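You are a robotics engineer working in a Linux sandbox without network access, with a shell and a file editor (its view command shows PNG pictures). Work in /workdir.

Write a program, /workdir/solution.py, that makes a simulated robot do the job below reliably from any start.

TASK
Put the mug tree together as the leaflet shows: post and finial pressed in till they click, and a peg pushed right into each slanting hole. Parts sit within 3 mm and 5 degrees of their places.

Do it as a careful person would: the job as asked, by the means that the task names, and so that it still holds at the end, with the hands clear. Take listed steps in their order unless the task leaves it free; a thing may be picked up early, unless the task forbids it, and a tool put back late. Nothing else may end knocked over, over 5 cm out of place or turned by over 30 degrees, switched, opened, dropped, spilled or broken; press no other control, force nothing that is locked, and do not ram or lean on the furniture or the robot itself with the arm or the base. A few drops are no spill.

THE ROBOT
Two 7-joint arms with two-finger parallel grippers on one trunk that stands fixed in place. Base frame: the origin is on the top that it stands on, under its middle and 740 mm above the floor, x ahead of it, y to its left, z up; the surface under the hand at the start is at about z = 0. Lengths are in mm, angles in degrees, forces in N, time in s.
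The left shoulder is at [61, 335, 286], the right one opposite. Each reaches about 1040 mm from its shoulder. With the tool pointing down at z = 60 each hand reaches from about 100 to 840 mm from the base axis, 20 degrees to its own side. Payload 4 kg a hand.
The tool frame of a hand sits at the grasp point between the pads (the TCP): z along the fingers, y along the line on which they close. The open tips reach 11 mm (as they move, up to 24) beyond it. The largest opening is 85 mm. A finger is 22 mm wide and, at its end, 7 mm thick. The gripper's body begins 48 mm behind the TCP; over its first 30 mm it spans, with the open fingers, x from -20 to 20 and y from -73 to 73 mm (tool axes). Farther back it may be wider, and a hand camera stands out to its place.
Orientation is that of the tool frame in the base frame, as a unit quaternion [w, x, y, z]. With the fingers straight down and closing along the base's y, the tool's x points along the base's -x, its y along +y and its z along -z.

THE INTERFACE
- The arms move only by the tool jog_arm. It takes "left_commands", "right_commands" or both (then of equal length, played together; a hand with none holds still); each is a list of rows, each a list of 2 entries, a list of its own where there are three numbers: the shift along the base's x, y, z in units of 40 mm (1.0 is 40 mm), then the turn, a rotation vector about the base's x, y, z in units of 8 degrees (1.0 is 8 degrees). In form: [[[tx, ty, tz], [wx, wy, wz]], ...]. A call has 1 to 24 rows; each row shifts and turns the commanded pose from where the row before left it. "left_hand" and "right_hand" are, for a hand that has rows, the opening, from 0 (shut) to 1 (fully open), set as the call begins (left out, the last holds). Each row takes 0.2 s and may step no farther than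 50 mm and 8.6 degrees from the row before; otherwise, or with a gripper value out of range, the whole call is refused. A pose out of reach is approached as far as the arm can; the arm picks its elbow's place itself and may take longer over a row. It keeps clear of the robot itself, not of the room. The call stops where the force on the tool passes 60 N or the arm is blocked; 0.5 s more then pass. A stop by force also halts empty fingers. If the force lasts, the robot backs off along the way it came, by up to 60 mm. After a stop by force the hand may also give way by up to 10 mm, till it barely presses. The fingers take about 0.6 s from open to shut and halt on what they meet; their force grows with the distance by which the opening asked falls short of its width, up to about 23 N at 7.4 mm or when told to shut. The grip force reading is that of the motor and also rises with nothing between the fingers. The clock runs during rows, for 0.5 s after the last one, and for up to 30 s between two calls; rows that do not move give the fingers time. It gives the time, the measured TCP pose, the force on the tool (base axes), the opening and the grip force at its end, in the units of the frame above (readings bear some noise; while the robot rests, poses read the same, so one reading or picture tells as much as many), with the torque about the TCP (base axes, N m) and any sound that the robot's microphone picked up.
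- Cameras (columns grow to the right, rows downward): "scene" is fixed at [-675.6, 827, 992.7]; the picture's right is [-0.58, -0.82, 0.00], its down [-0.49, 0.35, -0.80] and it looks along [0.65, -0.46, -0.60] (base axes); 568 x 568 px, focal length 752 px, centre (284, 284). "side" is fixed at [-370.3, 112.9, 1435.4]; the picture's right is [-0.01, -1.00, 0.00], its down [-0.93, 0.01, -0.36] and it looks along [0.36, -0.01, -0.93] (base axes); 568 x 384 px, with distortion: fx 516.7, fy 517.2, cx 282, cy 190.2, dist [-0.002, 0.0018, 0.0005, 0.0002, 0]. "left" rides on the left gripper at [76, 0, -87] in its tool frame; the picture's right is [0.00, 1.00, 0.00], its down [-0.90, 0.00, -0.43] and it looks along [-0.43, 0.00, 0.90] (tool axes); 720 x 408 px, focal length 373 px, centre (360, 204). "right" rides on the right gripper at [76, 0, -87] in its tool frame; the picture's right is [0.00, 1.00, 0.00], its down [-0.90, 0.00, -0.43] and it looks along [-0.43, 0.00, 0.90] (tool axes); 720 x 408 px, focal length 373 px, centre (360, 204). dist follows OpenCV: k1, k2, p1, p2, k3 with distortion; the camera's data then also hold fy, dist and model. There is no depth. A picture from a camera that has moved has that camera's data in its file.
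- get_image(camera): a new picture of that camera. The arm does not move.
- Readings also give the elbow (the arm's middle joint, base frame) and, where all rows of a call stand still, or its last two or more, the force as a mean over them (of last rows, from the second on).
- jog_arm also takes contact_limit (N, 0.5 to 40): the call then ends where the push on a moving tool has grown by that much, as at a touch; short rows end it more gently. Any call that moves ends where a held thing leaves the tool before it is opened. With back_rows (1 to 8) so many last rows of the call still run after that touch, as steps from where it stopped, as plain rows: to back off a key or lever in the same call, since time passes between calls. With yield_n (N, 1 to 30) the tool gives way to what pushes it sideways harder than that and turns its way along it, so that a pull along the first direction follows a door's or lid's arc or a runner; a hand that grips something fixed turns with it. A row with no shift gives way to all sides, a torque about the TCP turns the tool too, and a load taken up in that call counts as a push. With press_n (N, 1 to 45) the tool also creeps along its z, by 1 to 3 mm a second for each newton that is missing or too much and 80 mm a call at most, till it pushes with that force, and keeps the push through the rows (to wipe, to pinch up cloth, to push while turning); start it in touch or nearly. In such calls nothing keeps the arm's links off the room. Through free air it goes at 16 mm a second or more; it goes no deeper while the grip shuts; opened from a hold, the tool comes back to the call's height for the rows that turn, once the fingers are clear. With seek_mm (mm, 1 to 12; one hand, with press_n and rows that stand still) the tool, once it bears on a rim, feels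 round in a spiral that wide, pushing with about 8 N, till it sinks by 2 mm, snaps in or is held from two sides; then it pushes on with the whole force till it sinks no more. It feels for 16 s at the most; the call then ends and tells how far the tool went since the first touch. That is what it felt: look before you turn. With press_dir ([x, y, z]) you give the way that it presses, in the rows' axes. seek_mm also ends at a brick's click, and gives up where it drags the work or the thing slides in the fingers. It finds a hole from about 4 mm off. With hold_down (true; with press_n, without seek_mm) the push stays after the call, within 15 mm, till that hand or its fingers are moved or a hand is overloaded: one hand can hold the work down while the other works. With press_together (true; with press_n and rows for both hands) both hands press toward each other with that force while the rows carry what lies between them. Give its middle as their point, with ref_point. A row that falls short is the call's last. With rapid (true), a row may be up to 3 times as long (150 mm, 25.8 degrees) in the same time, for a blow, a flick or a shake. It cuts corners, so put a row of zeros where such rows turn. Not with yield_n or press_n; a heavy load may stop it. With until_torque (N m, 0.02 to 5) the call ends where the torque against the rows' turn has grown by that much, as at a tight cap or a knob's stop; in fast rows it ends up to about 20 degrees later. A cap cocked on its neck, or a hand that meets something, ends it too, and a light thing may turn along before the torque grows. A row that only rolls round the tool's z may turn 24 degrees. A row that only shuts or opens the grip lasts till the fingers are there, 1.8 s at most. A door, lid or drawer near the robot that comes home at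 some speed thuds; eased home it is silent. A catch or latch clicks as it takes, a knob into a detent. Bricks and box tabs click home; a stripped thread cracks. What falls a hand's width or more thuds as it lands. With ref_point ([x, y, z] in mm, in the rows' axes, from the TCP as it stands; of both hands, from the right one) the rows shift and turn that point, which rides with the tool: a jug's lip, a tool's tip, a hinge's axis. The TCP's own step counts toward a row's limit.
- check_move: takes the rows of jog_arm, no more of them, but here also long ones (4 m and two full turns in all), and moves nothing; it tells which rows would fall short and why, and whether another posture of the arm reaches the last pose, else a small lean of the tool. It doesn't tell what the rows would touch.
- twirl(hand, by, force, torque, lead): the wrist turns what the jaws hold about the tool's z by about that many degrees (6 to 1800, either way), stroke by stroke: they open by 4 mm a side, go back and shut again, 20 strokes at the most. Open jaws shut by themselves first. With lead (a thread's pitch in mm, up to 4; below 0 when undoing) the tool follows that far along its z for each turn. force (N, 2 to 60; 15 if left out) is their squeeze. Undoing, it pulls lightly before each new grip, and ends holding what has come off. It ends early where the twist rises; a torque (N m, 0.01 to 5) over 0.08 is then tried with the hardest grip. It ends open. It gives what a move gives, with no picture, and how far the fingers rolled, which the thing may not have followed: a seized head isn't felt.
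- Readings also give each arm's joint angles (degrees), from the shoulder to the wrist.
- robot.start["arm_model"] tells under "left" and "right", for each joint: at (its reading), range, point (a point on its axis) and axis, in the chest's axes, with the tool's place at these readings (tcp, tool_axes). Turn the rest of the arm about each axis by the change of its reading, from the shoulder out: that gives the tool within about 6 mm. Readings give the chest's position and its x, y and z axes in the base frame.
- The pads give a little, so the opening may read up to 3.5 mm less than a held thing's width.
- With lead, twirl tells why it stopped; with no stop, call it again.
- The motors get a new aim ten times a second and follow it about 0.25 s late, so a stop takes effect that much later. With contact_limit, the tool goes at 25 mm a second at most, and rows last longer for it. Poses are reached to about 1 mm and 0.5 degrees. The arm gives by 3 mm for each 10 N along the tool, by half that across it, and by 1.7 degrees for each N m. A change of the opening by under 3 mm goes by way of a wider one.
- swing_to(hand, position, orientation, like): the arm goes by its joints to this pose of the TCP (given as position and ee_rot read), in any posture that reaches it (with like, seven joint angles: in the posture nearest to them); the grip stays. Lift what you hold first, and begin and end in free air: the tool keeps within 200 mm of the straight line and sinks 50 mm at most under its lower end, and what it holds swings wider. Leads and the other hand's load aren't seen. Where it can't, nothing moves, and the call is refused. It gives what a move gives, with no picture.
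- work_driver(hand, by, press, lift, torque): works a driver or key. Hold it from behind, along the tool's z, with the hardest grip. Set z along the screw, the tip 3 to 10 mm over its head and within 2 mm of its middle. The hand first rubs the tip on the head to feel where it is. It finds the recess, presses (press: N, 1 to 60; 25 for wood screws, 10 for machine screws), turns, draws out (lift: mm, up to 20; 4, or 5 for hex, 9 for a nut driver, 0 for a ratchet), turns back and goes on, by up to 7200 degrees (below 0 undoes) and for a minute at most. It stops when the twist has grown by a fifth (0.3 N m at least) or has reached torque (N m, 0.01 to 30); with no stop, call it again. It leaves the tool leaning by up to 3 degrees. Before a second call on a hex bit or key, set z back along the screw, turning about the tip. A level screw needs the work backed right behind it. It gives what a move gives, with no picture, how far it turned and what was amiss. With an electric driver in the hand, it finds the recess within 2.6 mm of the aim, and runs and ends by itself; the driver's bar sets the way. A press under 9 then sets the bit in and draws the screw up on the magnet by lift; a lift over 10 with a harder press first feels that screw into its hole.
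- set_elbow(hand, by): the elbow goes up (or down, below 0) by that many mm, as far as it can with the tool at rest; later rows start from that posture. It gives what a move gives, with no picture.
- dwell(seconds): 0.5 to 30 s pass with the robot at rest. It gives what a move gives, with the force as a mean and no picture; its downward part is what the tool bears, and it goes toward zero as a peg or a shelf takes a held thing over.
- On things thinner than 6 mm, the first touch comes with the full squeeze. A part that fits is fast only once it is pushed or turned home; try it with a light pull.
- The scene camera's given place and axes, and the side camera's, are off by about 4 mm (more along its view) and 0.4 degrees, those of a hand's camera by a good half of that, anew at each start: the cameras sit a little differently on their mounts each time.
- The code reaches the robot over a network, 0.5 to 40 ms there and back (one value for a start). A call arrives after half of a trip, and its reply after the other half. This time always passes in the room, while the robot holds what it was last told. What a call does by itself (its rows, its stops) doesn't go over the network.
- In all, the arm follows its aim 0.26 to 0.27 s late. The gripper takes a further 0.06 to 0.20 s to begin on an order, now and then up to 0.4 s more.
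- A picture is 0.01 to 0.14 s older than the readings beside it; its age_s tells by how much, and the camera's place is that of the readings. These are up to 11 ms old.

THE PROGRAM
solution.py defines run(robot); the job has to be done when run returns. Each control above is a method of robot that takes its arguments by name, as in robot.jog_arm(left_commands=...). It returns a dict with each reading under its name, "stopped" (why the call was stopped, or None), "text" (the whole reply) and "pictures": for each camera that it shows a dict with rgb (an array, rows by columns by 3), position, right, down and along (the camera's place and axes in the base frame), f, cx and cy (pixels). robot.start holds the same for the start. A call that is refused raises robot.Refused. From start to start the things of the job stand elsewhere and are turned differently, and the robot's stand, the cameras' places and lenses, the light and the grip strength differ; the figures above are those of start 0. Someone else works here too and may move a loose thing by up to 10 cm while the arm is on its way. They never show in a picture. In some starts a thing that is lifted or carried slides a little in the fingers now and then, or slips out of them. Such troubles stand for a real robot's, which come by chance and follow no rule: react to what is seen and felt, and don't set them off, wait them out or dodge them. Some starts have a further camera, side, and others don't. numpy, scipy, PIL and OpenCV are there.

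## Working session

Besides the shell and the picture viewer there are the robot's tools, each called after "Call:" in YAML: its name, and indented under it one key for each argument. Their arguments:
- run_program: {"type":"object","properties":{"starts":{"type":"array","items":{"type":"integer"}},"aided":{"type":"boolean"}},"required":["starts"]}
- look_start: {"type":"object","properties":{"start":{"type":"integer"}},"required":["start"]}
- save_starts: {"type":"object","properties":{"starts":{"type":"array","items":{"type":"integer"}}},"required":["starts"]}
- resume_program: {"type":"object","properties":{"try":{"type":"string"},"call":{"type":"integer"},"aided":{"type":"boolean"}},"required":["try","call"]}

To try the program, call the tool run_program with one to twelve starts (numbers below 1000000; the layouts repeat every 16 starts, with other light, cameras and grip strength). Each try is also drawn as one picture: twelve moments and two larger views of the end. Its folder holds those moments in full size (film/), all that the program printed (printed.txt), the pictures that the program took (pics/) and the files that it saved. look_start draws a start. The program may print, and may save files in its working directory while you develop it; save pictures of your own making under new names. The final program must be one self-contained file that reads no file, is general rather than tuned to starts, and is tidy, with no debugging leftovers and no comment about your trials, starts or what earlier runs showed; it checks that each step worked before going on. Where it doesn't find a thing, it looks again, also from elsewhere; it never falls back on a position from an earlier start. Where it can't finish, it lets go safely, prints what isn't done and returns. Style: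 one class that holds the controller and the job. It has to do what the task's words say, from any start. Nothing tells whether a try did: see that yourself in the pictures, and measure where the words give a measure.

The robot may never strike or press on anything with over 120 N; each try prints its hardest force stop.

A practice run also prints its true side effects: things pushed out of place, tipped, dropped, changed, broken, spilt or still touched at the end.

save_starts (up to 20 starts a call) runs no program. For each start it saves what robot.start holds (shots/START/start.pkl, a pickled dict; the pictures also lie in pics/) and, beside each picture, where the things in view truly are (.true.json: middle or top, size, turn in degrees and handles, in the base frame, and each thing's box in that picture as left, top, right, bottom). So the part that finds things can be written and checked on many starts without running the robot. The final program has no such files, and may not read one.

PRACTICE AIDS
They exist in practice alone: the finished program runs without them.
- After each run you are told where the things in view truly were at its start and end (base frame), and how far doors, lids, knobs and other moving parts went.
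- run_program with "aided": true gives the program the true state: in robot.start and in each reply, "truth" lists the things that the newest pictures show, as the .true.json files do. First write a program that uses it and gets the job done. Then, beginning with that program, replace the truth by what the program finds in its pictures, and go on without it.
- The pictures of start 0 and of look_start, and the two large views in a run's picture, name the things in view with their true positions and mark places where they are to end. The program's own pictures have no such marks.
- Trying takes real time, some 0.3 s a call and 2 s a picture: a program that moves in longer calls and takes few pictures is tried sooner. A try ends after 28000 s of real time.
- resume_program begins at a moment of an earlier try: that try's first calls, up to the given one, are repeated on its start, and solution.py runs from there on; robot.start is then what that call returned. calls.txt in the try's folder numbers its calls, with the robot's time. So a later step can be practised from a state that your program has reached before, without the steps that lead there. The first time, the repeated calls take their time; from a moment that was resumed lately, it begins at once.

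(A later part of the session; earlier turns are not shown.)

```bash
cd /workdir && cat mk.sh && wc -l dev/*.py && cat dev/head.py dev/shapes.py
```

```text
#!/bin/bash
cd /workdir
P="dev/head.py dev/shapes.py dev/core.py dev/see.py dev/find.py dev/job.py"
if [ "$1" = final ]; then cat $P dev/tail.py | grep -v '# DEV' > solution.py; else cat $P dev/dbg.py $(for f in "$@"; do echo dev/$f.py; done) > solution.py; fi
python3 -m py_compile solution.py
    81 dev/base.py
   308 dev/core.py
   282 dev/core_old.py
    15 dev/data.py
    66 dev/dbg.py
    19 dev/e1.py
    33 dev/e2.py
    37 dev/e3.py
    20 dev/e4.py
    23 dev/e5.py
    19 dev/e6.py
     9 dev/ex.py
    17 dev/feas.py
   186 dev/find.py
   119 dev/head.py
    19 dev/io_.py
   395 dev/job.py
    19 dev/mont.py
    55 dev/off.py
   131 dev/see.py
   111 dev/see_old.py
    63 dev/see_sift.py
    89 dev/shapes.py
    67 dev/shapes_old.py
     4 dev/tail.py
     2 dev/truth0.py
  2189 total
import itertools
from collections import Counter
from functools import partial

import cv2
import numpy as np
from scipy import ndimage
from scipy.sparse.csgraph import shortest_path
from scipy.spatial.distance import cdist
from scipy.spatial.transform import Rotation

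HANDS = ('left', 'right')
X, Y, Z = np.eye(3)
BACK, LIFT, WAIT, FAR, NEAR = 55.0, 70.0, 100.0, 30.0, 5.0
CELL = 5.0
CELLS = np.stack(np.meshgrid(np.arange(-100, 750, CELL), np.arange(-1150, 1150, CELL), 0, indexing='ij'), 3)[:, :, 0]
CAMERA_AT = np.array([76.0, 0.0, -87.0])
CAMERA_AXES = Rotation.from_matrix([[0, -0.9028, -0.43], [1, 0, 0], [0, -0.43, 0.9028]]).as_matrix()


def unit(v):
    v = np.asarray(v, float)
    return v / np.maximum(np.linalg.norm(v, axis=-1, keepdims=True), 1e-12)


def turn(axis, degrees):
    return Rotation.from_rotvec(unit(axis) * np.radians(degrees)).as_matrix()


def bearing(azimuth, elevation=0.0):
    a, e = np.radians(azimuth), np.radians(elevation)
    return np.array([np.cos(a) * np.cos(e), np.sin(a) * np.cos(e), np.sin(e)])


def pose(at, z=Z, x=None):
    """A 4 x 4 pose at a point, with its z as given and its x as near to x as can be."""
    z = unit(z)
    x = np.asarray(x if x is not None else X if abs(z[0]) < 0.9 else Y, float)
    x = unit(x - z * (x @ z))
    return rigid(np.column_stack([x, np.cross(z, x), z]), at)


def rigid(rotation=np.eye(3), at=(0, 0, 0)):
    out = np.eye(4)
    out[:3, :3], out[:3, 3] = rotation, at
    return out


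def shifted(frame, by):
    return rigid(at=by) @ frame


def carry(frames, points):
    """Points (or balls: x, y, z, radius) of a frame, in the frame that it is given in."""
    points = np.asarray(points, float)
    moved = points[..., :3] @ np.swapaxes(frames[..., :3, :3], -1, -2)
    moved = moved + (frames[..., None, :3, 3] if frames.ndim > 2 else frames[:3, 3])
    if points.shape[-1] == 3:
        return moved
    return np.concatenate([moved, np.broadcast_to(points[..., 3:], moved.shape[:-1] + (1,))], -1)


def gap(a, b):
    """The shift (mm) and the rotation vector (degrees) that lead from pose a to pose b."""
    return b[:3, 3] - a[:3, 3], Rotation.from_matrix(b[:3, :3] @ a[:3, :3].T).as_rotvec(degrees=True)


def rod(a, b, radius):
    count = int(np.linalg.norm(np.subtract(b, a)) / (0.8 * radius)) + 2
    return np.column_stack([np.linspace(a, b, count), np.full(count, radius)])


def block(frame, low, high):
    """A box as the planes (outward normal, offset) that bound it."""
    normals = np.vstack([frame[:3, :3].T, -frame[:3, :3].T])
    return np.column_stack([normals, normals @ frame[:3, 3] + np.concatenate([high, np.negative(low)])])


def tip_reach(opening):
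    return 24.0 - 13.0 * (opening / 85.0) ** 2


def hand_balls(opening):
    """Balls that cover the gripper, its cameras and the wrist, in the tool's frame."""
    half, tip = opening / 2, tip_reach(opening)
    finger = [(x, half + y, tip - back, r) for x in (-7, 0, 7)
              for y, back, r in ((3.5, 4, 4), (3.8, 12, 4.5), (4.5, 21, 5), (6, 31, 6.5))]
    finger += [(0, half + 9, tip - 48, 16), (0, half / 2 + 31, tip / 2 - 56, 18),
               (0, 46 + half / 4, -80, 19), (0, 20, -70, 22), (-42, 10, -98, 25), (58, 22, -152, 27)]
    finger = np.array(finger, float)
    body = [(81, 0, -98, 24), (50, 0, -112, 14)] + [(0, 0, z, 43) for z in range(-120, -260, -33)]
    return np.vstack([finger, finger * (1, -1, 1, 1), body])


def nudge(by):
    """Small changes of pose, each a shift (mm) and a rotation vector (degrees)."""
    out = np.tile(np.eye(4), by.shape[:-1] + (1, 1))
    out[..., :3, :3], out[..., :3, 3] = Rotation.from_rotvec(by[..., 3:], degrees=True).as_matrix(), by[..., :3]
    return out


def spun(frame, angles):
    """A pose turned about its own z by each of the angles."""
    return frame @ nudge(np.outer(angles, np.eye(6)[5]))


def backed(tools):
    return tools @ rigid(at=-BACK * Z)


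def grasp(height, lean, back=0.0):
    """The tool's pose in the frame of a part, which it takes from above at a height, leaning toward the part's x."""
    return rigid(turn(X, 180) @ turn(Y, -lean), height * Z) @ rigid(at=-back * Z)


def viewpoint(eye, target, up):
    """The tool pose whose camera sees the target from the eye, in the upper middle of its picture."""
    camera = pose(eye, target - eye, np.cross(target - eye, up)) @ rigid(turn(X, -8))
    return camera @ np.linalg.inv(rigid(CAMERA_AXES, CAMERA_AT))


def ramp(value, zero, one):
    return np.clip((value - zero) / (one - zero), 0, 1)


def girth(shape, heights):
    return np.interp(heights, *shape['profile'], left=-1, right=-1)


def turned(name, wood, profile, grasps=()):
    """A part off the lathe, from the (height, radius) corners of its profile; its z runs up from its lower end.

    Each of its grasps is a height, the width there and the angles by which the tool may lean from its axis."""
    corners = np.array([(profile[0][0], 0), *profile, (profile[-1][0], 0)], float)
    rings = np.vstack([np.column_stack([np.linspace(a, b, count), np.tile(unit(b - a), (count, 1))])
                       for a, b in zip(corners, corners[1:]) for count in [int(np.linalg.norm(b - a) / 1.5) + 2]])
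    height, radius, rise, spread = rings.T[..., None, None]
    spokes = np.array([bearing(angle) for angle in range(0, 361, 6)])
    length = corners[-1, 0]
    shape = dict(name=name, wood=wood, profile=corners[1:-1].T, length=length, grasps=grasps, rims=np.zeros((0, 9)),
                 skin=np.concatenate([radius * spokes + height * Z, rise * spokes - spread * Z], 2))
    heights = np.arange(4, length - 3, max(6, length / 25))
    radii = np.minimum(girth(shape, heights), np.minimum(heights, length - heights) + 3).clip(0, 22)
    disc = [(*(ring * spoke + 11 * Z), 12) for ring in (35, 55) for spoke in spokes[1::2] if ring < corners[1, 1]]
    return dict(shape, balls=np.vstack([np.column_stack([heights[:, None] * Z, radii]), *disc]))


def drilled(shape, holes, radius):
    """The shape with the rims of holes (poses at their mouths): points, tangents and the surface's normals."""
    rims = [shape['rims']]
    for hole in holes:
        points = carry(hole, [radius * bearing(angle) for angle in range(0, 360, 10)])
        normals = np.tile(Z, (len(points), 1))
        if hole[2, 2] < 0.99:
            for _ in range(4):
                points += hole[:3, 2] * (BARREL - np.hypot(*points[:, :2].T))[:, None]
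            normals = unit(points * (1, 1, 0))
        rims.append(np.hstack([points, unit(np.roll(points, 1, 0) - np.roll(points, -1, 0)), normals]))
    return dict(shape, rims=np.vstack(rims))


def outline(shape, eye):
    """The points of a shape's outline as seen from the eye, the ways that lead off the wood, and which are rims."""
    skin = shape['skin']
    facing = (skin[..., 3:] * (eye - skin[..., :3])).sum(2)
    found = []
    for a, b in ((np.s_[1:], np.s_[:-1]), (np.s_[:, 1:], np.s_[:, :-1])):
        cut = facing[a] * facing[b] < 0
        share = facing[a][cut] / (facing[a][cut] - facing[b][cut])
        found.append(skin[a][cut] + share[:, None] * (skin[b][cut] - skin[a][cut]))
    edge, rims = np.vstack(found), shape['rims']
    rims = rims[(unit(eye - rims[:, :3]) * rims[:, 6:]).sum(1) > 0.3]
    rims = np.hstack([rims[:, :3], np.cross(rims[:, 3:6], unit(eye - rims[:, :3]))])
    steps = np.geomspace(1.5, 260, 70)
    kept = []
    for points, ahead in ((edge, np.append(steps, -steps)), (rims, steps)):
        ray = points[:, None, :3] + unit(eye - points[:, None, :3]) * ahead[:, None]
        kept.append(points[~(np.hypot(ray[..., 0], ray[..., 1]) < girth(shape, ray[..., 2]) - 0.2).any(1)])
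    return np.vstack(kept), np.repeat([False, True], [len(points) for points in kept])


def body(shape, frame, pivot, doubt):
    """A shape at a pose that may be off by a doubt: shifts (mm) along and turns (degrees) about the pivot's axes."""
    return dict(shape=shape, frame=frame, pivot=pivot, doubt=np.array(doubt, float))


# The kit, as heights above the table in the finished tree or above a part's lower end.
LEAFLET_HEIGHT, LEAFLET_LEAN = 270.0, 27.0
BARREL, SLANT, TOP = 19.0, 35.0, 246.0
FOOT_PROFILE = [(0, 62), (3, 66), (11.7, 66), (17.6, 62.3), (22, 55)]
STEM_PROFILE = [(22.01, 22), (27, 22), (50, 13.5), (71, 19), (109.3, 19), (115.7, 14.2), (119.3, 14.2), (125.5, 19),
                (163.3, 19), (170.4, 14.2), (174, 14.2), (181.5, 19), (217, 19), (223.6, 14.6), (TOP, 13.5)]
FOOT = turned('foot', 'cherry', FOOT_PROFILE)
TRUNK = turned('tree', 'cherry', FOOT_PROFILE + STEM_PROFILE)
POST = turned('post', 'cherry', [(0, 8.5), (1, 9.7), (16, 9.7)] + [(z - 6, radius) for z, radius in STEM_PROFILE],
              [(198, 38, (15, 0, 30, 45)), (138, 38, (60, 75, 90, -75, -90))])
PEG = turned('peg', 'maple', [(0, 3.8), (1, 4.75), (22, 4.75), (29, 6.5), (70, 6.5), (75, 5.5), (80, 8), (85, 8), (89, 3.5)],
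             [(76, 16, (30, 45, 15)), (62, 13, (45, 60, 75))])
FINIAL = turned('finial', 'maple', [(0, 3.9), (1, 4.85), (10, 4.85), (10.01, 12.5), (13, 12.5), (17, 8.7), (24, 14),
                                    (36, 14), (47, 1.5)], [(44, 28, (30, 15, 45, 0)), (32, 28, (45, 60, 75))])

# The leaflet's steps in their order: the part, its hole's mouth in the tree, and the hole's depth and radius.
STEPS = {'post': dict(shape=POST, hole=rigid(at=22 * Z), depth=16.0, radius=10.0)}
STEPS.update({f'{level} peg {1 + side}': dict(
    shape=PEG, hole=pose(BARREL * bearing(angle) + (97.4 + 54 * k) * Z, bearing(angle, SLANT), Z), depth=17.4, radius=4.9)
    for k, level in enumerate(('lower', 'middle', 'upper')) for side, angle in enumerate((60 * k, 60 * k + 180))})
STEPS['finial'] = dict(shape=FINIAL, hole=rigid(at=TOP * Z), depth=10.0, radius=4.9)
PEG_STEPS = [step for step in STEPS if STEPS[step]['shape'] is PEG]
```

```bash
cd /workdir && cat dev/core.py
```

```text
class Failed(Exception):
    """A step that could not be done."""


class MugTree:
    def __init__(self, robot):
        self.robot, self.now = robot, robot.start
        self.random = np.random.default_rng(1)
        self.arms = {hand: self.read_arm(hand) for hand in HANDS}
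        self.mount = {hand: np.eye(4) for hand in HANDS}
        self.balls = {'mast': np.vstack([rod((0, 0, 110), (-260, 0, 1000), 28), [(0, 0, 20, 56), (0, 0, 60, 48)]])}
        self.solids = {'table': np.array([[0, 0, 1.0, 0]]), 'plate': block(np.eye(4), (-115, -27, 88), (77, 27, 111))}
        self.heard, self.table_tint, self.relief, self.leaflets = '', {}, None, None
        self.bare, self.paper = np.zeros((2, *CELLS.shape[:2]), bool)
        self.tree, self.done, self.loose, self.held, self.holder = None, set(), {}, {}, None
        self.bounds = np.zeros(3)
        self.mount_doubt = np.diag(np.tile([1.5, 1.5, 3.5, 0.2, 0.2, 0.2], 2) ** 2)

    # ---------------------------------------------------------------- kinematics

    def read_arm(self, hand):
        """The arm's model, restated for all joints at zero."""
        model = self.robot.start['arm_model'][hand]
        chest = rigid(np.transpose(self.now['chest axes']), self.now['chest position'])
        tool = rigid(Rotation.from_matrix(np.transpose(model['tool_axes'])).as_matrix(), model['tcp'])
        arm = dict(points=carry(chest, model['point']), axes=unit(model['axis']) @ chest[:3, :3].T, tool=chest @ tool)
        tool, points, axes = self.forward(arm, -np.array([model['at']]))
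        return dict(points=points[0], axes=axes[0], tool=tool[0], limits=np.array(model['range']))

    @staticmethod
    def forward(arm, joints):
        """Tool poses, joint points and joint axes for rows of joint angles."""
        link, points, axes = np.tile(np.eye(4), (len(joints), 1, 1)), [], []
        for point, axis, angle in zip(arm['points'], arm['axes'], np.radians(joints).T):
            points.append(link[:, :3, :3] @ point + link[:, :3, 3])
            axes.append(link[:, :3, :3] @ axis)
            link[:, :3, :3] = link[:, :3, :3] @ Rotation.from_rotvec(angle[:, None] * axis).as_matrix()
            link[:, :3, 3] = points[-1] - link[:, :3, :3] @ point
        return link @ arm['tool'], np.stack(points, 1), np.stack(axes, 1)

    def converge(self, hand, joints, goals, steps=5):
        """The nearest joint angles that reach the goals, and which of them do."""
        joints = np.array(joints, float)
        for _ in range(steps):
            tool, points, axes = self.forward(self.arms[hand], joints)
            twist = Rotation.from_matrix(goals[..., :3, :3] @ tool[:, :3, :3].transpose(0, 2, 1)).as_rotvec()
            error = np.hstack([(goals[..., :3, 3] - tool[:, :3, 3]) / 300, twist])
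            jac = np.concatenate([np.cross(axes, tool[:, None, :3, 3] - points) / 300, axes], 2)
            gain = np.linalg.solve(jac.transpose(0, 2, 1) @ jac + 1e-3 * np.eye(6), error[..., None])
            joints += np.degrees(jac @ gain)[..., 0]
        return joints, np.linalg.norm(error, axis=1) < 0.004

    def slack(self, hand, joints):
        """Degrees to spare before the arm would begin to swing its elbow or fall short."""
        limits = self.arms[hand]['limits']
        low, high = limits[:, 0] + (14, 12, 14, 16, 14, 10, 14), limits[:, 1] - (14, 12, 14, 3, 14, 10, 14)
        return np.minimum(joints - low, high - joints).min(-1)

    def postures(self, hand, goals):
        """Joint angles for tool poses, over the elbow's swivel and the shoulder's and wrist's two ways."""
        arm = self.arms[hand]
        heights = arm['points'][:, 2]
        upper, fore, length = heights[3] - heights[1], heights[5] - heights[3], arm['tool'][2, 3] - heights[5]
        signs = np.sign(arm['axes'].sum(1))
        span = goals[:, :3, 3] - length * goals[:, :3, 2] - np.append(arm['points'][0, :2], heights[1])
        reach = np.linalg.norm(span, axis=1)
        swivels = np.radians([-75, -50, -25, 0, 25, 50, 75])
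        index = np.flatnonzero((reach > 245) & (reach < upper + fore - 4))
        if not len(index):
            return index, np.zeros((0, 7))
        index, swivel = np.repeat(index, len(swivels)), np.tile(swivels, len(index))[:, None]
        along, reach = unit(span[index]), reach[index, None]
        side = unit(np.cross(along, Z))
        lift = np.arccos((upper ** 2 + reach ** 2 - fore ** 2) / (2 * upper * reach))
        first = np.cos(lift) * along + np.sin(lift) * (np.cos(swivel) * np.cross(side, along) + np.sin(swivel) * side)
        second = unit(span[index] - upper * first)
        hinge = signs[3] * unit(np.cross(first, second))
        shoulder, elbow = (np.stack([np.cross(hinge, link), hinge, link], 2) for link in (first, second))
        wrist = elbow.transpose(0, 2, 1) @ goals[index, :3, :3] @ arm['tool'][:3, :3].T

        def euler(m, way):
            return np.column_stack([np.arctan2(way * m[:, 1, 2], way * m[:, 0, 2]),
                                    way * np.arccos(np.clip(m[:, 2, 2], -1, 1)),
                                    np.arctan2(way * m[:, 2, 1], -way * m[:, 2, 0])])

        bend = signs[3] * np.arccos((first * second).sum(1))
        joints = np.degrees(np.vstack([np.column_stack([euler(shoulder, a), bend, euler(wrist, b)])
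                                       for a in (1, -1) for b in (1, -1)])) * signs
        keep = self.slack(hand, joints) > -3
        index, joints = np.tile(index, 4)[keep], joints[keep]
        if len(index):
            joints, keep = self.converge(hand, joints, goals[index], 4)
            keep &= self.slack(hand, joints) > 0
            index, joints = index[keep], joints[keep]
        return index, joints

    # ---------------------------------------------------------------- clearance

    def tool(self, hand):
        w, x, y, z = self.now[hand + '_ee_rot']
        return rigid(Rotation.from_quat([x, y, z, w]).as_matrix(), self.now[hand + '_position'])

    def joints(self, hand):
        return np.array(self.now[hand + '_joint angles'], float)

    def opening(self, hand):
        return self.now[hand + '_opening']

    def link_balls(self, hand, joints):
        """Tool poses, and balls that cover the arm from above its shoulder to its wrist."""
        tool, points, _ = self.forward(self.arms[hand], joints)
        radii = [56, 52, 50, 50, 50, 52, 56, 66, 52, 46, 46, 46, 48, 58]
        centres = np.concatenate([np.linspace(points[:, 1], points[:, 3], 9, axis=1)[:, 1:],
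                                  np.linspace(points[:, 3], points[:, 5], 7, axis=1)[:, 1:]], 1)
        return tool, np.concatenate([centres, np.tile(radii, (len(joints), 1))[..., None]], 2)

    def stand_balls(self, hand):
        x, y, top = self.arms[hand]['points'][0, :2].tolist() + [self.arms[hand]['points'][1, 2]]
        return np.vstack([rod((x, y, 0), (x, y, 170), 50), [(x - 20, y, 40, 48), (x, y, 220, 58), (x, y, top, 70)]])

    def riders(self, hand):
        """Balls that cover the hand and what it carries, in the tool's frame."""
        part = self.held.get(hand)
        load = [carry(np.linalg.inv(part['grasp']), part['shape']['balls'])] if part else []
        return np.vstack([hand_balls(self.opening(hand)), *load])

    def arm_balls(self, hand, empty=False):
        links = self.link_balls(hand, self.joints(hand)[None])[1][0]
        return np.vstack([links, carry(self.tool(hand), hand_balls(self.opening(hand)) if empty else self.riders(hand))])

    @staticmethod
    def other(hand):
        return HANDS[hand == 'left']

    def room(self, balls, fixed, skip=()):
        """The least distance of each row of balls from the fixed balls and the known things."""
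        fixed = np.vstack([fixed] + [b for name, b in self.balls.items() if name not in skip])
        flat = balls.reshape(-1, 4)
        near = np.concatenate([(cdist(part[:, :3], fixed[:, :3]) - fixed[:, 3]).min(1)
                               for part in np.array_split(flat, len(flat) // 4000 + 1)])
        for name, planes in self.solids.items():
            if name not in skip:
                near = np.minimum(near, (flat[:, :3] @ planes[:, :3].T - planes[:, 3]).max(1))
        if self.relief is not None:
            above = np.maximum(flat[:, 2] - LEAFLET_HEIGHT - 2 * CELL, 0)
            cells = (flat[:, :3] - above[:, None] * Z - CELLS[0, 0]) / CELL
            near = np.minimum(near, np.hypot(ndimage.map_coordinates(self.relief, cells.T, order=1, mode='nearest'), above))
        return (near - flat[:, 3]).reshape(balls.shape[:-1]).min(-1)

    def hand_room(self, hand, tools, own, skip=(), partner=None):
        """Room round balls that ride on the tool; partner stands for the other arm, if not as it is now."""
        partner = self.arm_balls(self.other(hand)) if partner is None else partner
        return self.room(carry(tools, own), np.vstack([partner] + [self.stand_balls(h) for h in HANDS]), skip)

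    def link_room(self, hand, joints, own, partner=None):
        """Room round the arm's links, and between the upper arm and what rides on the tool."""
        other = self.other(hand)
        partner = self.arm_balls(other) if partner is None else partner
        tool, links = self.link_balls(hand, joints)
        rider = carry(tool, own[own[:, 3] > 8])
        apart = np.linalg.norm(rider[:, :, None, :3] - links[:, None, :6, :3], axis=3)
        apart = (apart - rider[:, :, None, 3] - links[:, None, :6, 3]).min((1, 2))
        return np.minimum(apart, self.room(links, np.vstack([partner, self.stand_balls(other)])))

    def best_postures(self, hand, tracks, own, partner=None):
        """For tracks (rows of tool poses that follow each other by jogs): the best first posture and its cost."""
        costs, best = np.full(len(tracks), np.inf), np.zeros((len(tracks), 7))
        index, first = self.postures(hand, tracks[:, 0])
        joints, cost = first, np.zeros(len(index))
        for k in range(tracks.shape[1]):
            if not len(index):
                return best, costs
            joints, reached = self.converge(hand, joints, tracks[index, k], 5 if k else 1)
            slack, room = self.slack(hand, joints), self.link_room(hand, joints, own, partner)
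            cost = np.maximum(cost, 4 / (np.maximum(slack, 0) + 3) + 15 / np.clip(room, 1, 80))
            keep = reached & (slack > 0) & (room > 12)
            index, first, joints, cost = index[keep], first[keep], joints[keep], cost[keep]
        if len(index):
            elbow = self.forward(self.arms[hand], first)[1][:, 3, 2]
            cost += (710 - elbow) / 500 + np.abs(first - self.joints(hand)).sum(1) / 1000
            order = np.argsort(-cost)
            costs[index[order]], best[index[order]] = cost[order], first[order]
        return best, costs

    # ---------------------------------------------------------------- motion

    def call(self, control, **arguments):
        self.now = getattr(self.robot, control)(**arguments)
        self.heard += ''.join(line for line in self.now['text'].splitlines() if line.startswith('heard'))
        return self.now

    def route(self, hand, goal):
        """Postures that lead to the goal by straight lines in joint space, well clear of everything."""
        own = self.riders(hand)

        def measure(joints):
            tools, links = self.link_balls(hand, joints)
            balls = np.concatenate([carry(tools, own), links[:, 3:]], 1)
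            room = np.minimum(self.hand_room(hand, tools, own), self.link_room(hand, joints, own))
            return room, (balls[..., 2] - balls[..., 3]).min(1)

        def free(joints):
            room, height = measure(joints)
            away = cdist(joints, ends, 'chebyshev')
            need = np.minimum(margin, (end_room - 2 + 0.4 * away).min(1))
            return (room > need) & (height > np.minimum(floor, (end_height - 15 + away).min(1)))

        ends = np.array([self.joints(hand), goal])
        end_room, end_height = measure(ends)
        floor = 280 if self.relief is None else 185
        for count, spread, margin in ((0, 0, 25), (120, 20, 25), (250, 35, 18), (500, 55, 12)):
            nodes = ends[0] + self.random.uniform(-0.1, 1.1, (count, 1)).clip(0, 1) * (ends[1] - ends[0])
            nodes = nodes + self.random.normal(0, spread, (count, 7)) * self.random.uniform(0.3, 1, (count, 1))
            nodes = np.vstack([ends, nodes[self.slack(hand, nodes) > -2]])
            nodes = nodes[free(nodes) | (np.arange(len(nodes)) < 2)]
            weights = nodes * (1, 1.5, 1, 1.5, 0.7, 1, 0.4)
            graph, clear = cdist(weights, weights) ** 1.2 + 120, set()
            for _ in range(250):
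                length, before = shortest_path(graph, directed=False, indices=1, return_predecessors=True)
                if np.isinf(length[0]):
                    break
                path = [0]
                while path[-1] != 1:
                    path.append(before[path[-1]])
                for a, b in zip(path, path[1:]):
                    if (a, b) not in clear:
                        steps = int(np.abs(nodes[a] - nodes[b]).max() / 2) + 3
                        if not free(np.linspace(nodes[a], nodes[b], steps)).all():
                            graph[a, b] = graph[b, a] = np.inf
                            break
                        clear.add((a, b))
                else:
                    return nodes[path]
        return None

    def swing(self, hand, path):
        for a, b in zip(path, path[1:]):
            for joints in np.linspace(a, b, int(np.abs(b - a).max() / 100) + 2)[1:]:
                tool = self.forward(self.arms[hand], joints[None])[0][0]
                x, y, z, w = Rotation.from_matrix(tool[:3, :3]).as_quat().tolist()
                try:
                    self.call('swing_to', hand=hand, position=tool[:3, 3].tolist(), orientation=[w, x, y, z],
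                              like=joints.tolist())
                except self.robot.Refused as refusal:
                    raise Failed(f'the {hand} arm would not swing: {refusal}')
                if self.now['stopped']:
                    raise Failed(self.now['stopped'])

    def rows(self, hand, shift, spin=(0, 0, 0), step=30.0, **options):
        """Shift (mm) and turn (degrees) the commanded pose in even rows; tells why it stopped, if it did."""
        count = int(max(np.linalg.norm(shift) / step, np.linalg.norm(spin) / min(8, step / 3))) + 1
        row = [(np.asarray(shift) / count / 40).tolist(), (np.asarray(spin) / count / 8).tolist()]
        for done in range(0, count, 24):
            if self.call('jog_arm', **{hand + '_commands': [row] * min(24, count - done)}, **options)['stopped']:
                break
        return self.now['stopped']

    def jog(self, hand, goal, within=3.0, step=30.0, **options):
        """Go straight to a pose, and correct until the measured pose is that near to it."""
        for _ in range(4):
            if self.rows(hand, *gap(self.tool(hand), goal), step, **options):
                raise Failed(self.now['stopped'])
            shift, spin = gap(self.tool(hand), goal)
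            if np.linalg.norm(shift) < within and np.linalg.norm(spin) < max(0.5, within / 2):
                break
        if np.linalg.norm(shift) > within + 2:
            raise Failed(f'the {hand} hand falls short')

    def grip(self, hand, opening):
        self.rows(hand, (0, 0, 0), **{hand + '_hand': min(1.0, opening / 85)})
        return self.opening(hand)

    def release(self, hand, opening):
        """Open the fingers and draw them back."""
        self.grip(hand, opening)
        self.held.pop(hand, None)
        self.rows(hand, -BACK * self.tool(hand)[:3, 2], step=12)

    def rate(self, hand, tracks, own, margin, skip=(), partner=None):
        """The best first posture for each track, and a cost that is infinite where it leaves less than a margin."""
        joints, costs, room = np.zeros((len(tracks), 7)), np.full(len(tracks), np.inf), np.full(len(tracks), np.inf)
        for k in np.argsort(tracks[..., 2, 3].mean(0)):
            if np.any(clear := room > margin):
                room[clear] = np.minimum(room[clear], self.hand_room(hand, tracks[clear, k], own, skip, partner))
        if np.any(clear := room > margin):
            joints[clear], costs[clear] = self.best_postures(hand, tracks[clear], own, partner)
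        return joints, costs + 5 / np.clip(room - margin + 2, 2, 40)

    def swing_to_best(self, hand, joints, costs, purpose):
        """Swing to the cheapest of some postures that there is a way to; gives its number."""
        for k in np.argsort(costs)[:4]:
            if np.isfinite(costs[k]) and (path := self.route(hand, joints[k])) is not None:
                self.swing(hand, path)
                return k
        raise Failed(f'the {hand} arm finds no way to {purpose}')

    def go_to_any(self, hand, tools, penalties, purpose):
        joints, costs = self.rate(hand, np.array(tools)[:, None], self.riders(hand), 20)
        self.swing_to_best(hand, joints, costs + penalties, purpose)

    def park(self, hand):
        """Bring a hand up and out to its own side of the work."""
        middle, side = 0 if self.tree is None else self.tree[1, 3], 1 if hand == 'left' else -1
        spots = list(itertools.product((240, 320), (220, 290, 360), (430, 500), range(0, 360, 45)))
        tools = [pose((x, middle + side * out, z), -Z, bearing(angle)) for x, out, z, angle in spots]
        self.go_to_any(hand, tools, [(360 - out) / 200 for _, out, _, _ in spots], 'stand aside')
```

```bash
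cd /workdir && cat dev/job.py
```

```text
    # ---------------------------------------------------------------- looking round

    def free_hands(self):
        return [hand for hand in HANDS if hand not in self.held]

    def overview(self, hand, middle, spread, height, views):
        """A view of the table from high up near some y, from a place unlike those of the earlier views."""
        eyes = self.random.uniform((100, -spread, height), (400, spread, height + 80), (250, 3)) + middle * Y
        tools = np.array([viewpoint(eye, np.array([190, 0.4 * eye[1] + 0.6 * middle, 0]), bearing(angle))
                          for eye, angle in zip(eyes, self.random.uniform(0, 360, len(eyes)))])
        apart = cdist(eyes, [(0, 0, 0)] + [view['given'][:3, 3] for view in views]).min(1)
        self.go_to_any(hand, tools, abs(tools[:, 0, 1]) - np.minimum(apart, 250) / 150, 'look over the table')
        return self.look(hand)

    def watch(self, hand, target, distance, views):
        """A view of a point from the side, across the line of sight of the earlier views."""
        ways = np.array([bearing(angle, rise) for angle in range(0, 360, 15) for rise in (15, 28, 42, 55)])
        sights = np.insert(target + np.linspace(40, distance, 16)[:, None] * ways[:, None], 3, 0, 2)
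        fixed = np.vstack([self.arm_balls(self.other(hand), empty=True), *map(self.stand_balls, HANDS)])
        ways = ways[self.room(sights, fixed, ['tree']) > 12]
        earlier = unit([(view['given'][:3, 3] - target) * (1, 1, 0) for view in views] + [np.zeros(3)])
        penalties = 1.5 * ways[:, 2] ** 2 + 1.5 * ((unit(ways * (1, 1, 0)) @ earlier.T) ** 2).sum(1)
        tools = [viewpoint(target + distance * way, target, up) for way in ways
                 for up in (Z, -Z, np.cross(Z, way), np.cross(way, Z))]
        self.go_to_any(hand, tools, np.repeat(penalties, 4), 'watch from the side')
        return self.look(hand)

    def inspect(self):
        """Look the tree over from two sides, and take stock of what sits in its holes."""
        views = []
        for hand in (2 * self.free_hands())[:2]:
            views.append(self.watch(hand, self.tree[:3, 3] + 150 * Z, 350, views))
        self.locate_tree(views, 180, learn=True)
        for step in list(STEPS)[1:]:
            frame, clicked = self.in_hole(views, step), step in self.done
            self.done.discard(step)
            if frame is not None and self.short_of(step, frame) < 2.5 and (clicked or step in PEG_STEPS):
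                self.done.add(step)
            elif frame is not None:
                self.note(step, STEPS[step]['shape'], frame)
        self.set_tree(self.tree)
        for hand in self.free_hands():
            self.park(hand)

    def survey(self):
        """Find the foot and all loose parts afresh, and map what is in the way."""
        views, middle, inspected = [], 0, False
        if self.tree is None:
            views = [self.overview(hand, self.arms[hand]['points'][0, 1], 30, 560, []) for hand in HANDS]
            foot = self.find_foot(views, self.chart(views)[1])
            self.tree = None if foot is None else rigid(at=foot)
        for name in self.loose:
            del self.balls[name]
        self.loose = {}
        for offset in (0, 0, 350, -350):
            middle = middle if self.tree is None else self.tree[1, 3]
            for hand in self.free_hands():
                self.park(self.other(hand))
                for _ in range(4):
                    views.append(self.overview(hand, middle + offset, 330, 440, views))
            self.park(hand)
            heights, ground = self.chart(views)
            if (foot := self.find_foot(views, ground)) is None:
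                continue
            self.set_tree(pose(foot, Z, None if self.tree is None else self.tree[:3, 0]))
            self.locate_tree(views, learn=True)
            if 'post' in self.done and not inspected:
                self.inspect()
            elif not inspected and (frame := self.in_hole(views, 'post')) is not None:
                self.note('post', POST, frame)
            inspected = True
            complete = self.find_parts(views, ground)
            self.set_relief(heights)
            if complete:
                return
        if not inspected:
            raise Failed('the foot is not to be found')

    # ---------------------------------------------------------------- picking up

    def insertions(self, step, hold, tree=None, outs=(FAR,)):
        """Tracks that bring a part from some way out into a step's hole and draw back, at each turn about its axis."""
        frames = spun(self.hole(step, tree), np.arange(0, 360, 15))
        tools = [frames @ rigid(at=out * Z) @ hold for out in (*outs, -STEPS[step]['depth'])]
        return np.stack(tools + [backed(tools[-1])], 1)

    def facing(self, step, azimuth):
        """The tree's pose when a peg's hole is turned to an azimuth."""
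        way = STEPS[step]['hole'][:3, 2]
        return pose(self.tree[:3, 3] * (1, 1, 0), Z, bearing(azimuth - np.degrees(np.arctan2(way[1], way[0]))))

    def insertion_cost(self, hand, step, hold, own):
        trees = [self.facing(step, azimuth) for azimuth in range(0, 360, 45)] if step in PEG_STEPS else [None]
        tracks = np.vstack([self.insertions(step, hold, tree)[::2] for tree in trees])
        return self.rate(hand, tracks, own, 3, ['tree'], np.zeros((0, 4)))[1].min()

    def plan_pick(self, hand, step):
        """Ways for a hand to take a part for a step, with their first postures and costs."""
        shape, plans = STEPS[step]['shape'], []
        names = [step] if step in self.loose else [name for name in self.loose if self.loose[name]['shape'] is shape]
        for rank, (height, width, leans) in enumerate(shape['grasps']):
            onward = {}
            for name in names:
                frame = self.loose[name]['frame']
                lying = frame[2, 2] < 0.4
                if rank and not lying:
                    continue
                opening = width + (9 if lying else 20)
                own = np.vstack([hand_balls(opening), hand_balls(width)[:12]])
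                options = [(lean, grasp(height, lean, back), 0.1 * k + back / 20 + 2 * (lying and not rank))
                           for k, lean in enumerate(leans) for back in ((0, 4, 8, 12, 15, 17.5) if lying else (0,))]
                for lean, hold, penalty in options:
                    frames = spun(frame, np.arange(0, 360, 6 if lying else 15))
                    tools, lift = frames @ hold, LIFT * (Z if lying else frame[:3, 2])
                    tracks = np.stack([backed(tools), tools, shifted(tools, lift)], 1)
                    joints, costs = self.rate(hand, tracks, own, 1, [name, 'tree'] if name in STEPS else [name])
                    if np.isfinite(costs.min()) and lean not in onward:
                        onward[lean] = self.insertion_cost(hand, step, hold, own)
                    k = costs.argmin()
                    plans.append(dict(name=name, shape=shape, hand=hand, grasp=hold, width=width, opening=opening,
                                      frame=frames[k], lift=lift, joints=joints[k],
                                      cost=costs[k] + penalty + onward.get(lean, np.inf)))
        return plans

    def fetch(self, step):
        """Pick up a part for a step with the hand that can best put it in; gives that hand."""
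        plans = [plan for hand in HANDS for plan in self.plan_pick(hand, step)]
        if not plans:
            raise Failed(f'no loose part is to be found for the {step}')
        hand = min(plans, key=lambda plan: plan['cost'])['hand']
        plans = [plan for plan in plans if plan['hand'] == hand]
        self.grip(hand, min(plans, key=lambda plan: plan['cost'])['opening'])
        plan = plans[self.swing_to_best(hand, *([plan[key] for plan in plans] for key in ('joints', 'cost')), f'take the {step}')]
        shape, views = plan['shape'], [self.look(hand)]
        middle = rigid(at=carry(plan['frame'], shape['length'] / 2 * Z))
        (frame,), (share,) = self.fit(views, [body(shape, plan['frame'], middle, (3, 3, 0.7, 0.7, 0.7, 2))])
        if share < 0.35:
            raise Failed(f"the {shape['name']} is not where it was")
        self.grip(hand, plan['opening'])
        try:
            self.jog(hand, backed(frame @ plan['grasp']))
            self.jog(hand, frame @ plan['grasp'], 1.0, 10, contact_limit=8)
            if abs(self.grip(hand, 0) - plan['width'] + 1) > 4:
                raise Failed(f"the fingers missed the {shape['name']}")
        except Failed:
            self.release(hand, plan['opening'])
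            raise
        del self.loose[plan['name']], self.balls[plan['name']]
        self.held[hand] = dict(plan, frame=frame, grasp=np.linalg.inv(frame) @ self.tool(hand))
        for share, pace in ((0.35, 5), (0.65, 15)):
            if self.rows(hand, share * plan['lift'], step=pace):
                raise Failed(self.now['stopped'])
        self.measure(hand, [self.look(hand)])
        return hand

    def carried(self, hand):
        return self.tool(hand) @ np.linalg.inv(self.held[hand]['grasp'])

    def measure(self, hand, views, with_tree=False):
        """See how the part sits between the fingers, and with it how the tree stands."""
        part = self.held[hand]
        guess = body(part['shape'], self.carried(hand), self.tool(hand), (2.5, 0.7, 2.5, 1.5, 5, 1.5))
        for widen, tries in ((0.5, 100), (4, 600)):
            bodies = [self.search(views, guess, widen, tries)[0]] + [self.tree_body(0.5)] * with_tree
            frames, shares = self.fit(views, bodies, (5, 3, 1.5, 0.8))
            if shares[0] > 0.45:
                break
        if self.opening(hand) < 5 or shares[0] < 0.3:
            raise Failed(f"the {part['shape']['name']} is not to be seen in the hand")
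        part['grasp'] = np.linalg.inv(frames[0]) @ self.tool(hand)
        if with_tree:
            if shares[1] < 0.3:
                raise Failed('the tree is not where it was')
            self.set_tree(frames[1])

    def put_back(self, hand):
        """Set the held part down where it was taken from."""
        part = self.held[hand]
        tools = spun(part['frame'], np.arange(0, 360, 10)) @ part['grasp']
        tracks = np.stack([shifted(tools, part['lift']), tools, backed(tools)], 1)
        k = self.swing_to_best(hand, *self.rate(hand, tracks, hand_balls(part['opening']), -2), 'put the part down')
        self.rows(hand, *gap(self.tool(hand), tools[k]), 10, contact_limit=5)
        self.release(hand, part['opening'])

    # ---------------------------------------------------------------- turning and steadying the tree

    def clear_shift(self):
        """The least shift of the tree that lets its pegs swing round freely."""
        shifts = np.array([size * bearing(angle) for size in (0, 8, 16, 24, 32) for angle in range(0, 360, 30)])
        peg = carry(self.seat(PEG_STEPS[0], np.eye(4)) @ rigid(turn(Y, -6)), PEG['balls'])
        sweep = np.vstack(carry(spun(rigid(at=self.tree[:3, 3]), np.arange(0, 360, 10)), peg))
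        stands = np.vstack([self.stand_balls(hand) for hand in HANDS])
        above = self.room(sweep + np.insert(shifts, 3, 0, 1)[:, None], stands, ['tree'])
        below = self.room(carry(self.tree, FOOT['balls']) + np.insert(shifts, 3, 0, 1)[:, None] + (0, 0, 8, 0), stands, ['tree', 'table'])
        return shifts[np.argmax(np.minimum(above, 7) + np.minimum(below, 2) - np.linalg.norm(shifts, axis=1) / 20)]

    def turning(self, start, end, step, way):
        """The holder's tracks from the tree at one pose to another, with its camera on either side of a step's hole."""
        shift, spin = gap(start, end)
        angle = spin[2] - way * 360 * np.sign(spin[2])
        grips = spun(pose(start[:3, 3] + (TOP - 2) * Z, -Z, self.hole(step, start)[:3, 2]), (90, -90))
        moves = [shifted(grips @ rigid(turn(Z, -share * angle)), share * shift) for share in np.linspace(0, 1, 7)]
        return np.stack([backed(grips)] + moves, 1), angle

    def plan_turn(self, hand, step):
        """Where the tree should stand for a peg, how the holder gets it there and where the peg waits meanwhile."""
        holder, part, start, plans = self.other(hand), self.held[hand], self.tree, []
        own, shift = hand_balls(part['width'] + 14), self.clear_shift()
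        trees = [shifted(self.facing(step, azimuth), shift) for azimuth in range(0, 360, 15)]
        tracks = np.vstack([self.insertions(step, part['grasp'], tree, (WAIT, FAR))[::3] for tree in trees])
        alone = self.rate(hand, tracks, own, 3, ['tree'], np.zeros((0, 4)))[1].reshape(len(trees), -1).min(1)
        for k in np.argsort(alone)[:np.isfinite(alone).sum()]:
            self.set_tree(trees[k])
            tracks = self.insertions(step, part['grasp'], None, (WAIT, FAR))
            for way in (0, 1):
                turns, angle = self.turning(start, trees[k], step, way)
                if abs(angle) > 215:
                    continue
                firsts, efforts = self.rate(holder, turns, hand_balls(44), 5, ['tree'], np.zeros((0, 4)))
                for side in np.flatnonzero(np.isfinite(efforts)):
                    last = firsts[side][None]
                    for tool in turns[side]:
                        last = self.converge(holder, last, tool)[0]
                    partner = np.vstack([self.link_balls(holder, last)[1][0], carry(turns[side, -1], hand_balls(44))])
                    joints, costs = self.rate(hand, tracks, own, 3, (), partner)
                    costs += self.squint(step, tracks[:, 1], turns[side, -1]) + efforts[side] + abs(angle) / 400
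                    plans.append(dict(cost=costs.min(), joints=joints[costs.argmin()], tree=trees[k], way=way, side=side))
            if sum(np.isfinite(plan['cost']) for plan in plans) >= 10:
                break
        self.set_tree(start)
        return plans

    def squint(self, step, tools, other):
        """A cost for two cameras that see a hole's axis from nearly the same or from opposite sides."""
        inverse = np.linalg.inv(self.hole(step))
        ways = unit(carry(inverse @ np.vstack([tools, other[None]]), [CAMERA_AT])[:, 0] * (1, 1, 0))
        return 1.5 * (ways[:-1] @ ways[-1]) ** 2

    def turn_tree(self, hand, step):
        """With the free hand, turn a hole toward the peg in the other, and go on holding the tree down."""
        holder, plans = self.other(hand), self.plan_turn(hand, step)
        plan = plans[self.swing_to_best(hand, *([plan[key] for plan in plans] for key in ('joints', 'cost')), 'offer the peg')]
        turns = self.turning(self.tree, plan['tree'], step, plan['way'])[0][[plan['side']]]
        self.grip(holder, 44)
        self.swing_to_best(holder, *self.rate(holder, turns, hand_balls(44), 3, ['tree']), 'hold the tree')
        start = self.tree
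        self.locate_tree([self.look(holder)], 12)
        first = rigid(at=self.tree[:3, 3] - start[:3, 3]) @ turns[0, 1]
        angle = self.turning(start, plan['tree'], step, plan['way'])[1] - gap(start, self.tree)[1][2]
        self.holder = holder
        self.jog(holder, first, 1.0, 10, contact_limit=8)
        if not 24 < self.grip(holder, 0) < 32:
            raise Failed('the fingers missed the neck of the post')
        hold = np.linalg.inv(self.tool(holder)) @ self.tree
        shift = (plan['tree'] - self.tree)[:3, 3] * (1, 1, 0)
        if (self.rows(holder, 4 * Z) or self.rows(holder, shift, angle * Z, 24) or self.rows(holder, -3 * Z)):
            raise Failed(self.now['stopped'])
        self.call('jog_arm', **{holder + '_commands': [[[0, 0, 0], [0, 0, 0]]] * 5}, press_n=8, hold_down=True)
        self.tree = self.tool(holder) @ hold
        self.locate_tree([self.look(holder)], 28)

    def let_go_of_tree(self):
        holder, self.holder = self.holder, None
        self.release(holder, 44)

    # ---------------------------------------------------------------- putting in

    def lined_up(self, hand, step, out):
        """The nearest tool pose that has the part on its hole's axis, this far before the mouth."""
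        hole = self.hole(step)
        return pose(carry(hole, out * Z), hole[:3, 2], self.carried(hand)[:3, 0]) @ self.held[hand]['grasp']

    def offer(self, hand, step):
        """Bring the part before its hole, in a posture from which it can be pushed right in."""
        tracks = self.insertions(step, self.held[hand]['grasp'])
        joints, costs = self.rate(hand, tracks, hand_balls(self.held[hand]['width'] + 14), 2)
        if self.holder:
            costs += self.squint(step, tracks[:, 0], self.tool(self.holder))
        self.swing_to_best(hand, joints, costs, f'put in the {step}')

    def views_of_hole(self, hand, step, new):
        """What both cameras show of a hole; a free hand goes to a new place for it if asked, else looks from where it is."""
        other, views = self.other(hand), [self.look(hand)]
        if self.holder or new != 'only':
            views.append(self.look(other))
        if new and not self.holder:
            views.append(self.watch(other, carry(self.hole(step), 25 * Z), 200, views[-1:]))
        return views

    def push(self, hand, step):
        """Push the part along its hole's axis in short moves; tells whether it came home."""
        start, way = self.tool(hand)[:3, 3], -self.hole(step)[:3, 2]
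        travel, clicks = self.short_of(step, self.carried(hand)), step not in PEG_STEPS
        rest, self.heard = np.array(self.call('dwell', seconds=0.5)[hand + '_force']), ''
        gone = force = 0.0
        aside = np.zeros(3)
        while 'snap' not in self.heard and gone < travel + 5 and force < (5 if gone < travel - 4 else 14 if clicks else 7):
            if self.rows(hand, 3 * way - 0.6 * aside * (force < 2), step=2):
                return False
            moved = self.tool(hand)[:3, 3] - start
            gone, force = moved @ way, (rest - self.now[hand + '_force']) @ way
            aside = moved - gone * way
        self.rows(hand, -max(force - 2, 0) / 2 * way)
        return 'snap' in self.heard if clicks else force >= 7 and gone > travel - 3

    def insert(self, hand, step):
        """Line the held part up with its hole by sight and push it home, drawing back and aiming anew where it catches."""
        for _ in range(4):
            self.offer(hand, step)
            self.measure(hand, self.views_of_hole(hand, step, 'only'), True)
            try:
                for again in range(3):
                    self.jog(hand, self.lined_up(hand, step, NEAR), 1.5, 10, contact_limit=6)
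                    self.measure(hand, self.views_of_hole(hand, step, not again), True)
                    shift, spin = gap(self.tool(hand), self.lined_up(hand, step, NEAR))
                    if np.linalg.norm(shift) < 5 and np.linalg.norm(spin) < 3:
                        break
                self.jog(hand, self.lined_up(hand, step, NEAR), 0.7, 10)
                if self.push(hand, step):
                    if step in PEG_STEPS:
                        self.measure(hand, self.views_of_hole(hand, step, False), True)
                    if step not in PEG_STEPS or np.linalg.norm((self.carried(hand) - self.seat(step))[:3, 3]) < 2.5:
                        return
            except Failed:
                self.draw_out(hand, step)
                raise
            self.draw_out(hand, step)
        raise Failed(f'the {step} will not go in')

    def draw_out(self, hand, step):
        way = self.hole(step)[:3, 2]
        self.rows(hand, max(FAR + STEPS[step]['depth'] - self.short_of(step, self.carried(hand)), 0) * way, step=5)

    def carry_out(self, step):
        """One step of the leaflet, from picking up its part to seeing that it stays in."""
        for hand in list(self.held):
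            if self.held[hand]['shape'] is not STEPS[step]['shape']:
                self.put_back(hand)
        hand = next(iter(self.held), None) or self.fetch(step)
        if step in PEG_STEPS:
            self.turn_tree(hand, step)
        self.insert(hand, step)
        self.done.add(step)
        self.release(hand, self.held[hand]['width'] + 14)
        self.set_tree(self.tree)
        if step in PEG_STEPS:
            frame = self.in_hole([self.look(each) for each in HANDS], step)
            self.let_go_of_tree()
            if frame is None or self.short_of(step, frame) > 2.5:
                raise Failed(f'the {step} did not stay in')
            self.park(self.other(hand))
        self.park(hand)
        if step not in PEG_STEPS:
            self.grip(hand, 85)
            self.inspect()

    # ---------------------------------------------------------------- the job

    def stand_back(self):
        """Let go of the tree and bring both hands out of the way, keeping hold of a part that is carried."""
        self.held = {hand: part for hand, part in self.held.items() if self.opening(hand) > 5}
        if self.holder:
            self.let_go_of_tree()
        if self.tree is None:
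            for hand in HANDS:
                self.rows(hand, max(10, 400 - self.tool(hand)[2, 3]) * Z, step=45)
            balls = np.vstack([self.arm_balls(hand) for hand in HANDS] + [self.stand_balls(hand) + (400, 0, 0, 100) for hand in HANDS])
            low, high = (balls[:, :2] - balls[:, 3:]).min(0) - 25, (balls[:, :2] + balls[:, 3:]).max(0) + 25
            self.fence(high[0], low[1], high[1])
            return
        for hand in sorted(HANDS, key=lambda hand: -self.tool(hand)[2, 3]):
            self.park(hand)
            if hand not in self.held:
                self.grip(hand, 85)

    def assemble(self):
        setbacks = Counter()
        while len(self.done) < len(STEPS) and max(setbacks.values(), default=0) < 5:
            try:
                self.stand_back()
                self.survey()
                for _ in STEPS:
                    if step := next((step for step in STEPS if step not in self.done), None):
                        self.carry_out(step)
            except Failed as failure:
                print(f'Looking again, since {failure}.')
                setbacks[len(self.done)] += 1
        for action in [partial(self.put_back, hand) for hand in self.held] + [self.stand_back]:
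            try:
                action()
            except Failed as failure:
                print(f'Could not clear away, since {failure}.')
        missing = [step for step in STEPS if step not in self.done]
        print(f"Not done: {', '.join(missing)}." if missing else 'The mug tree is put together.')
```

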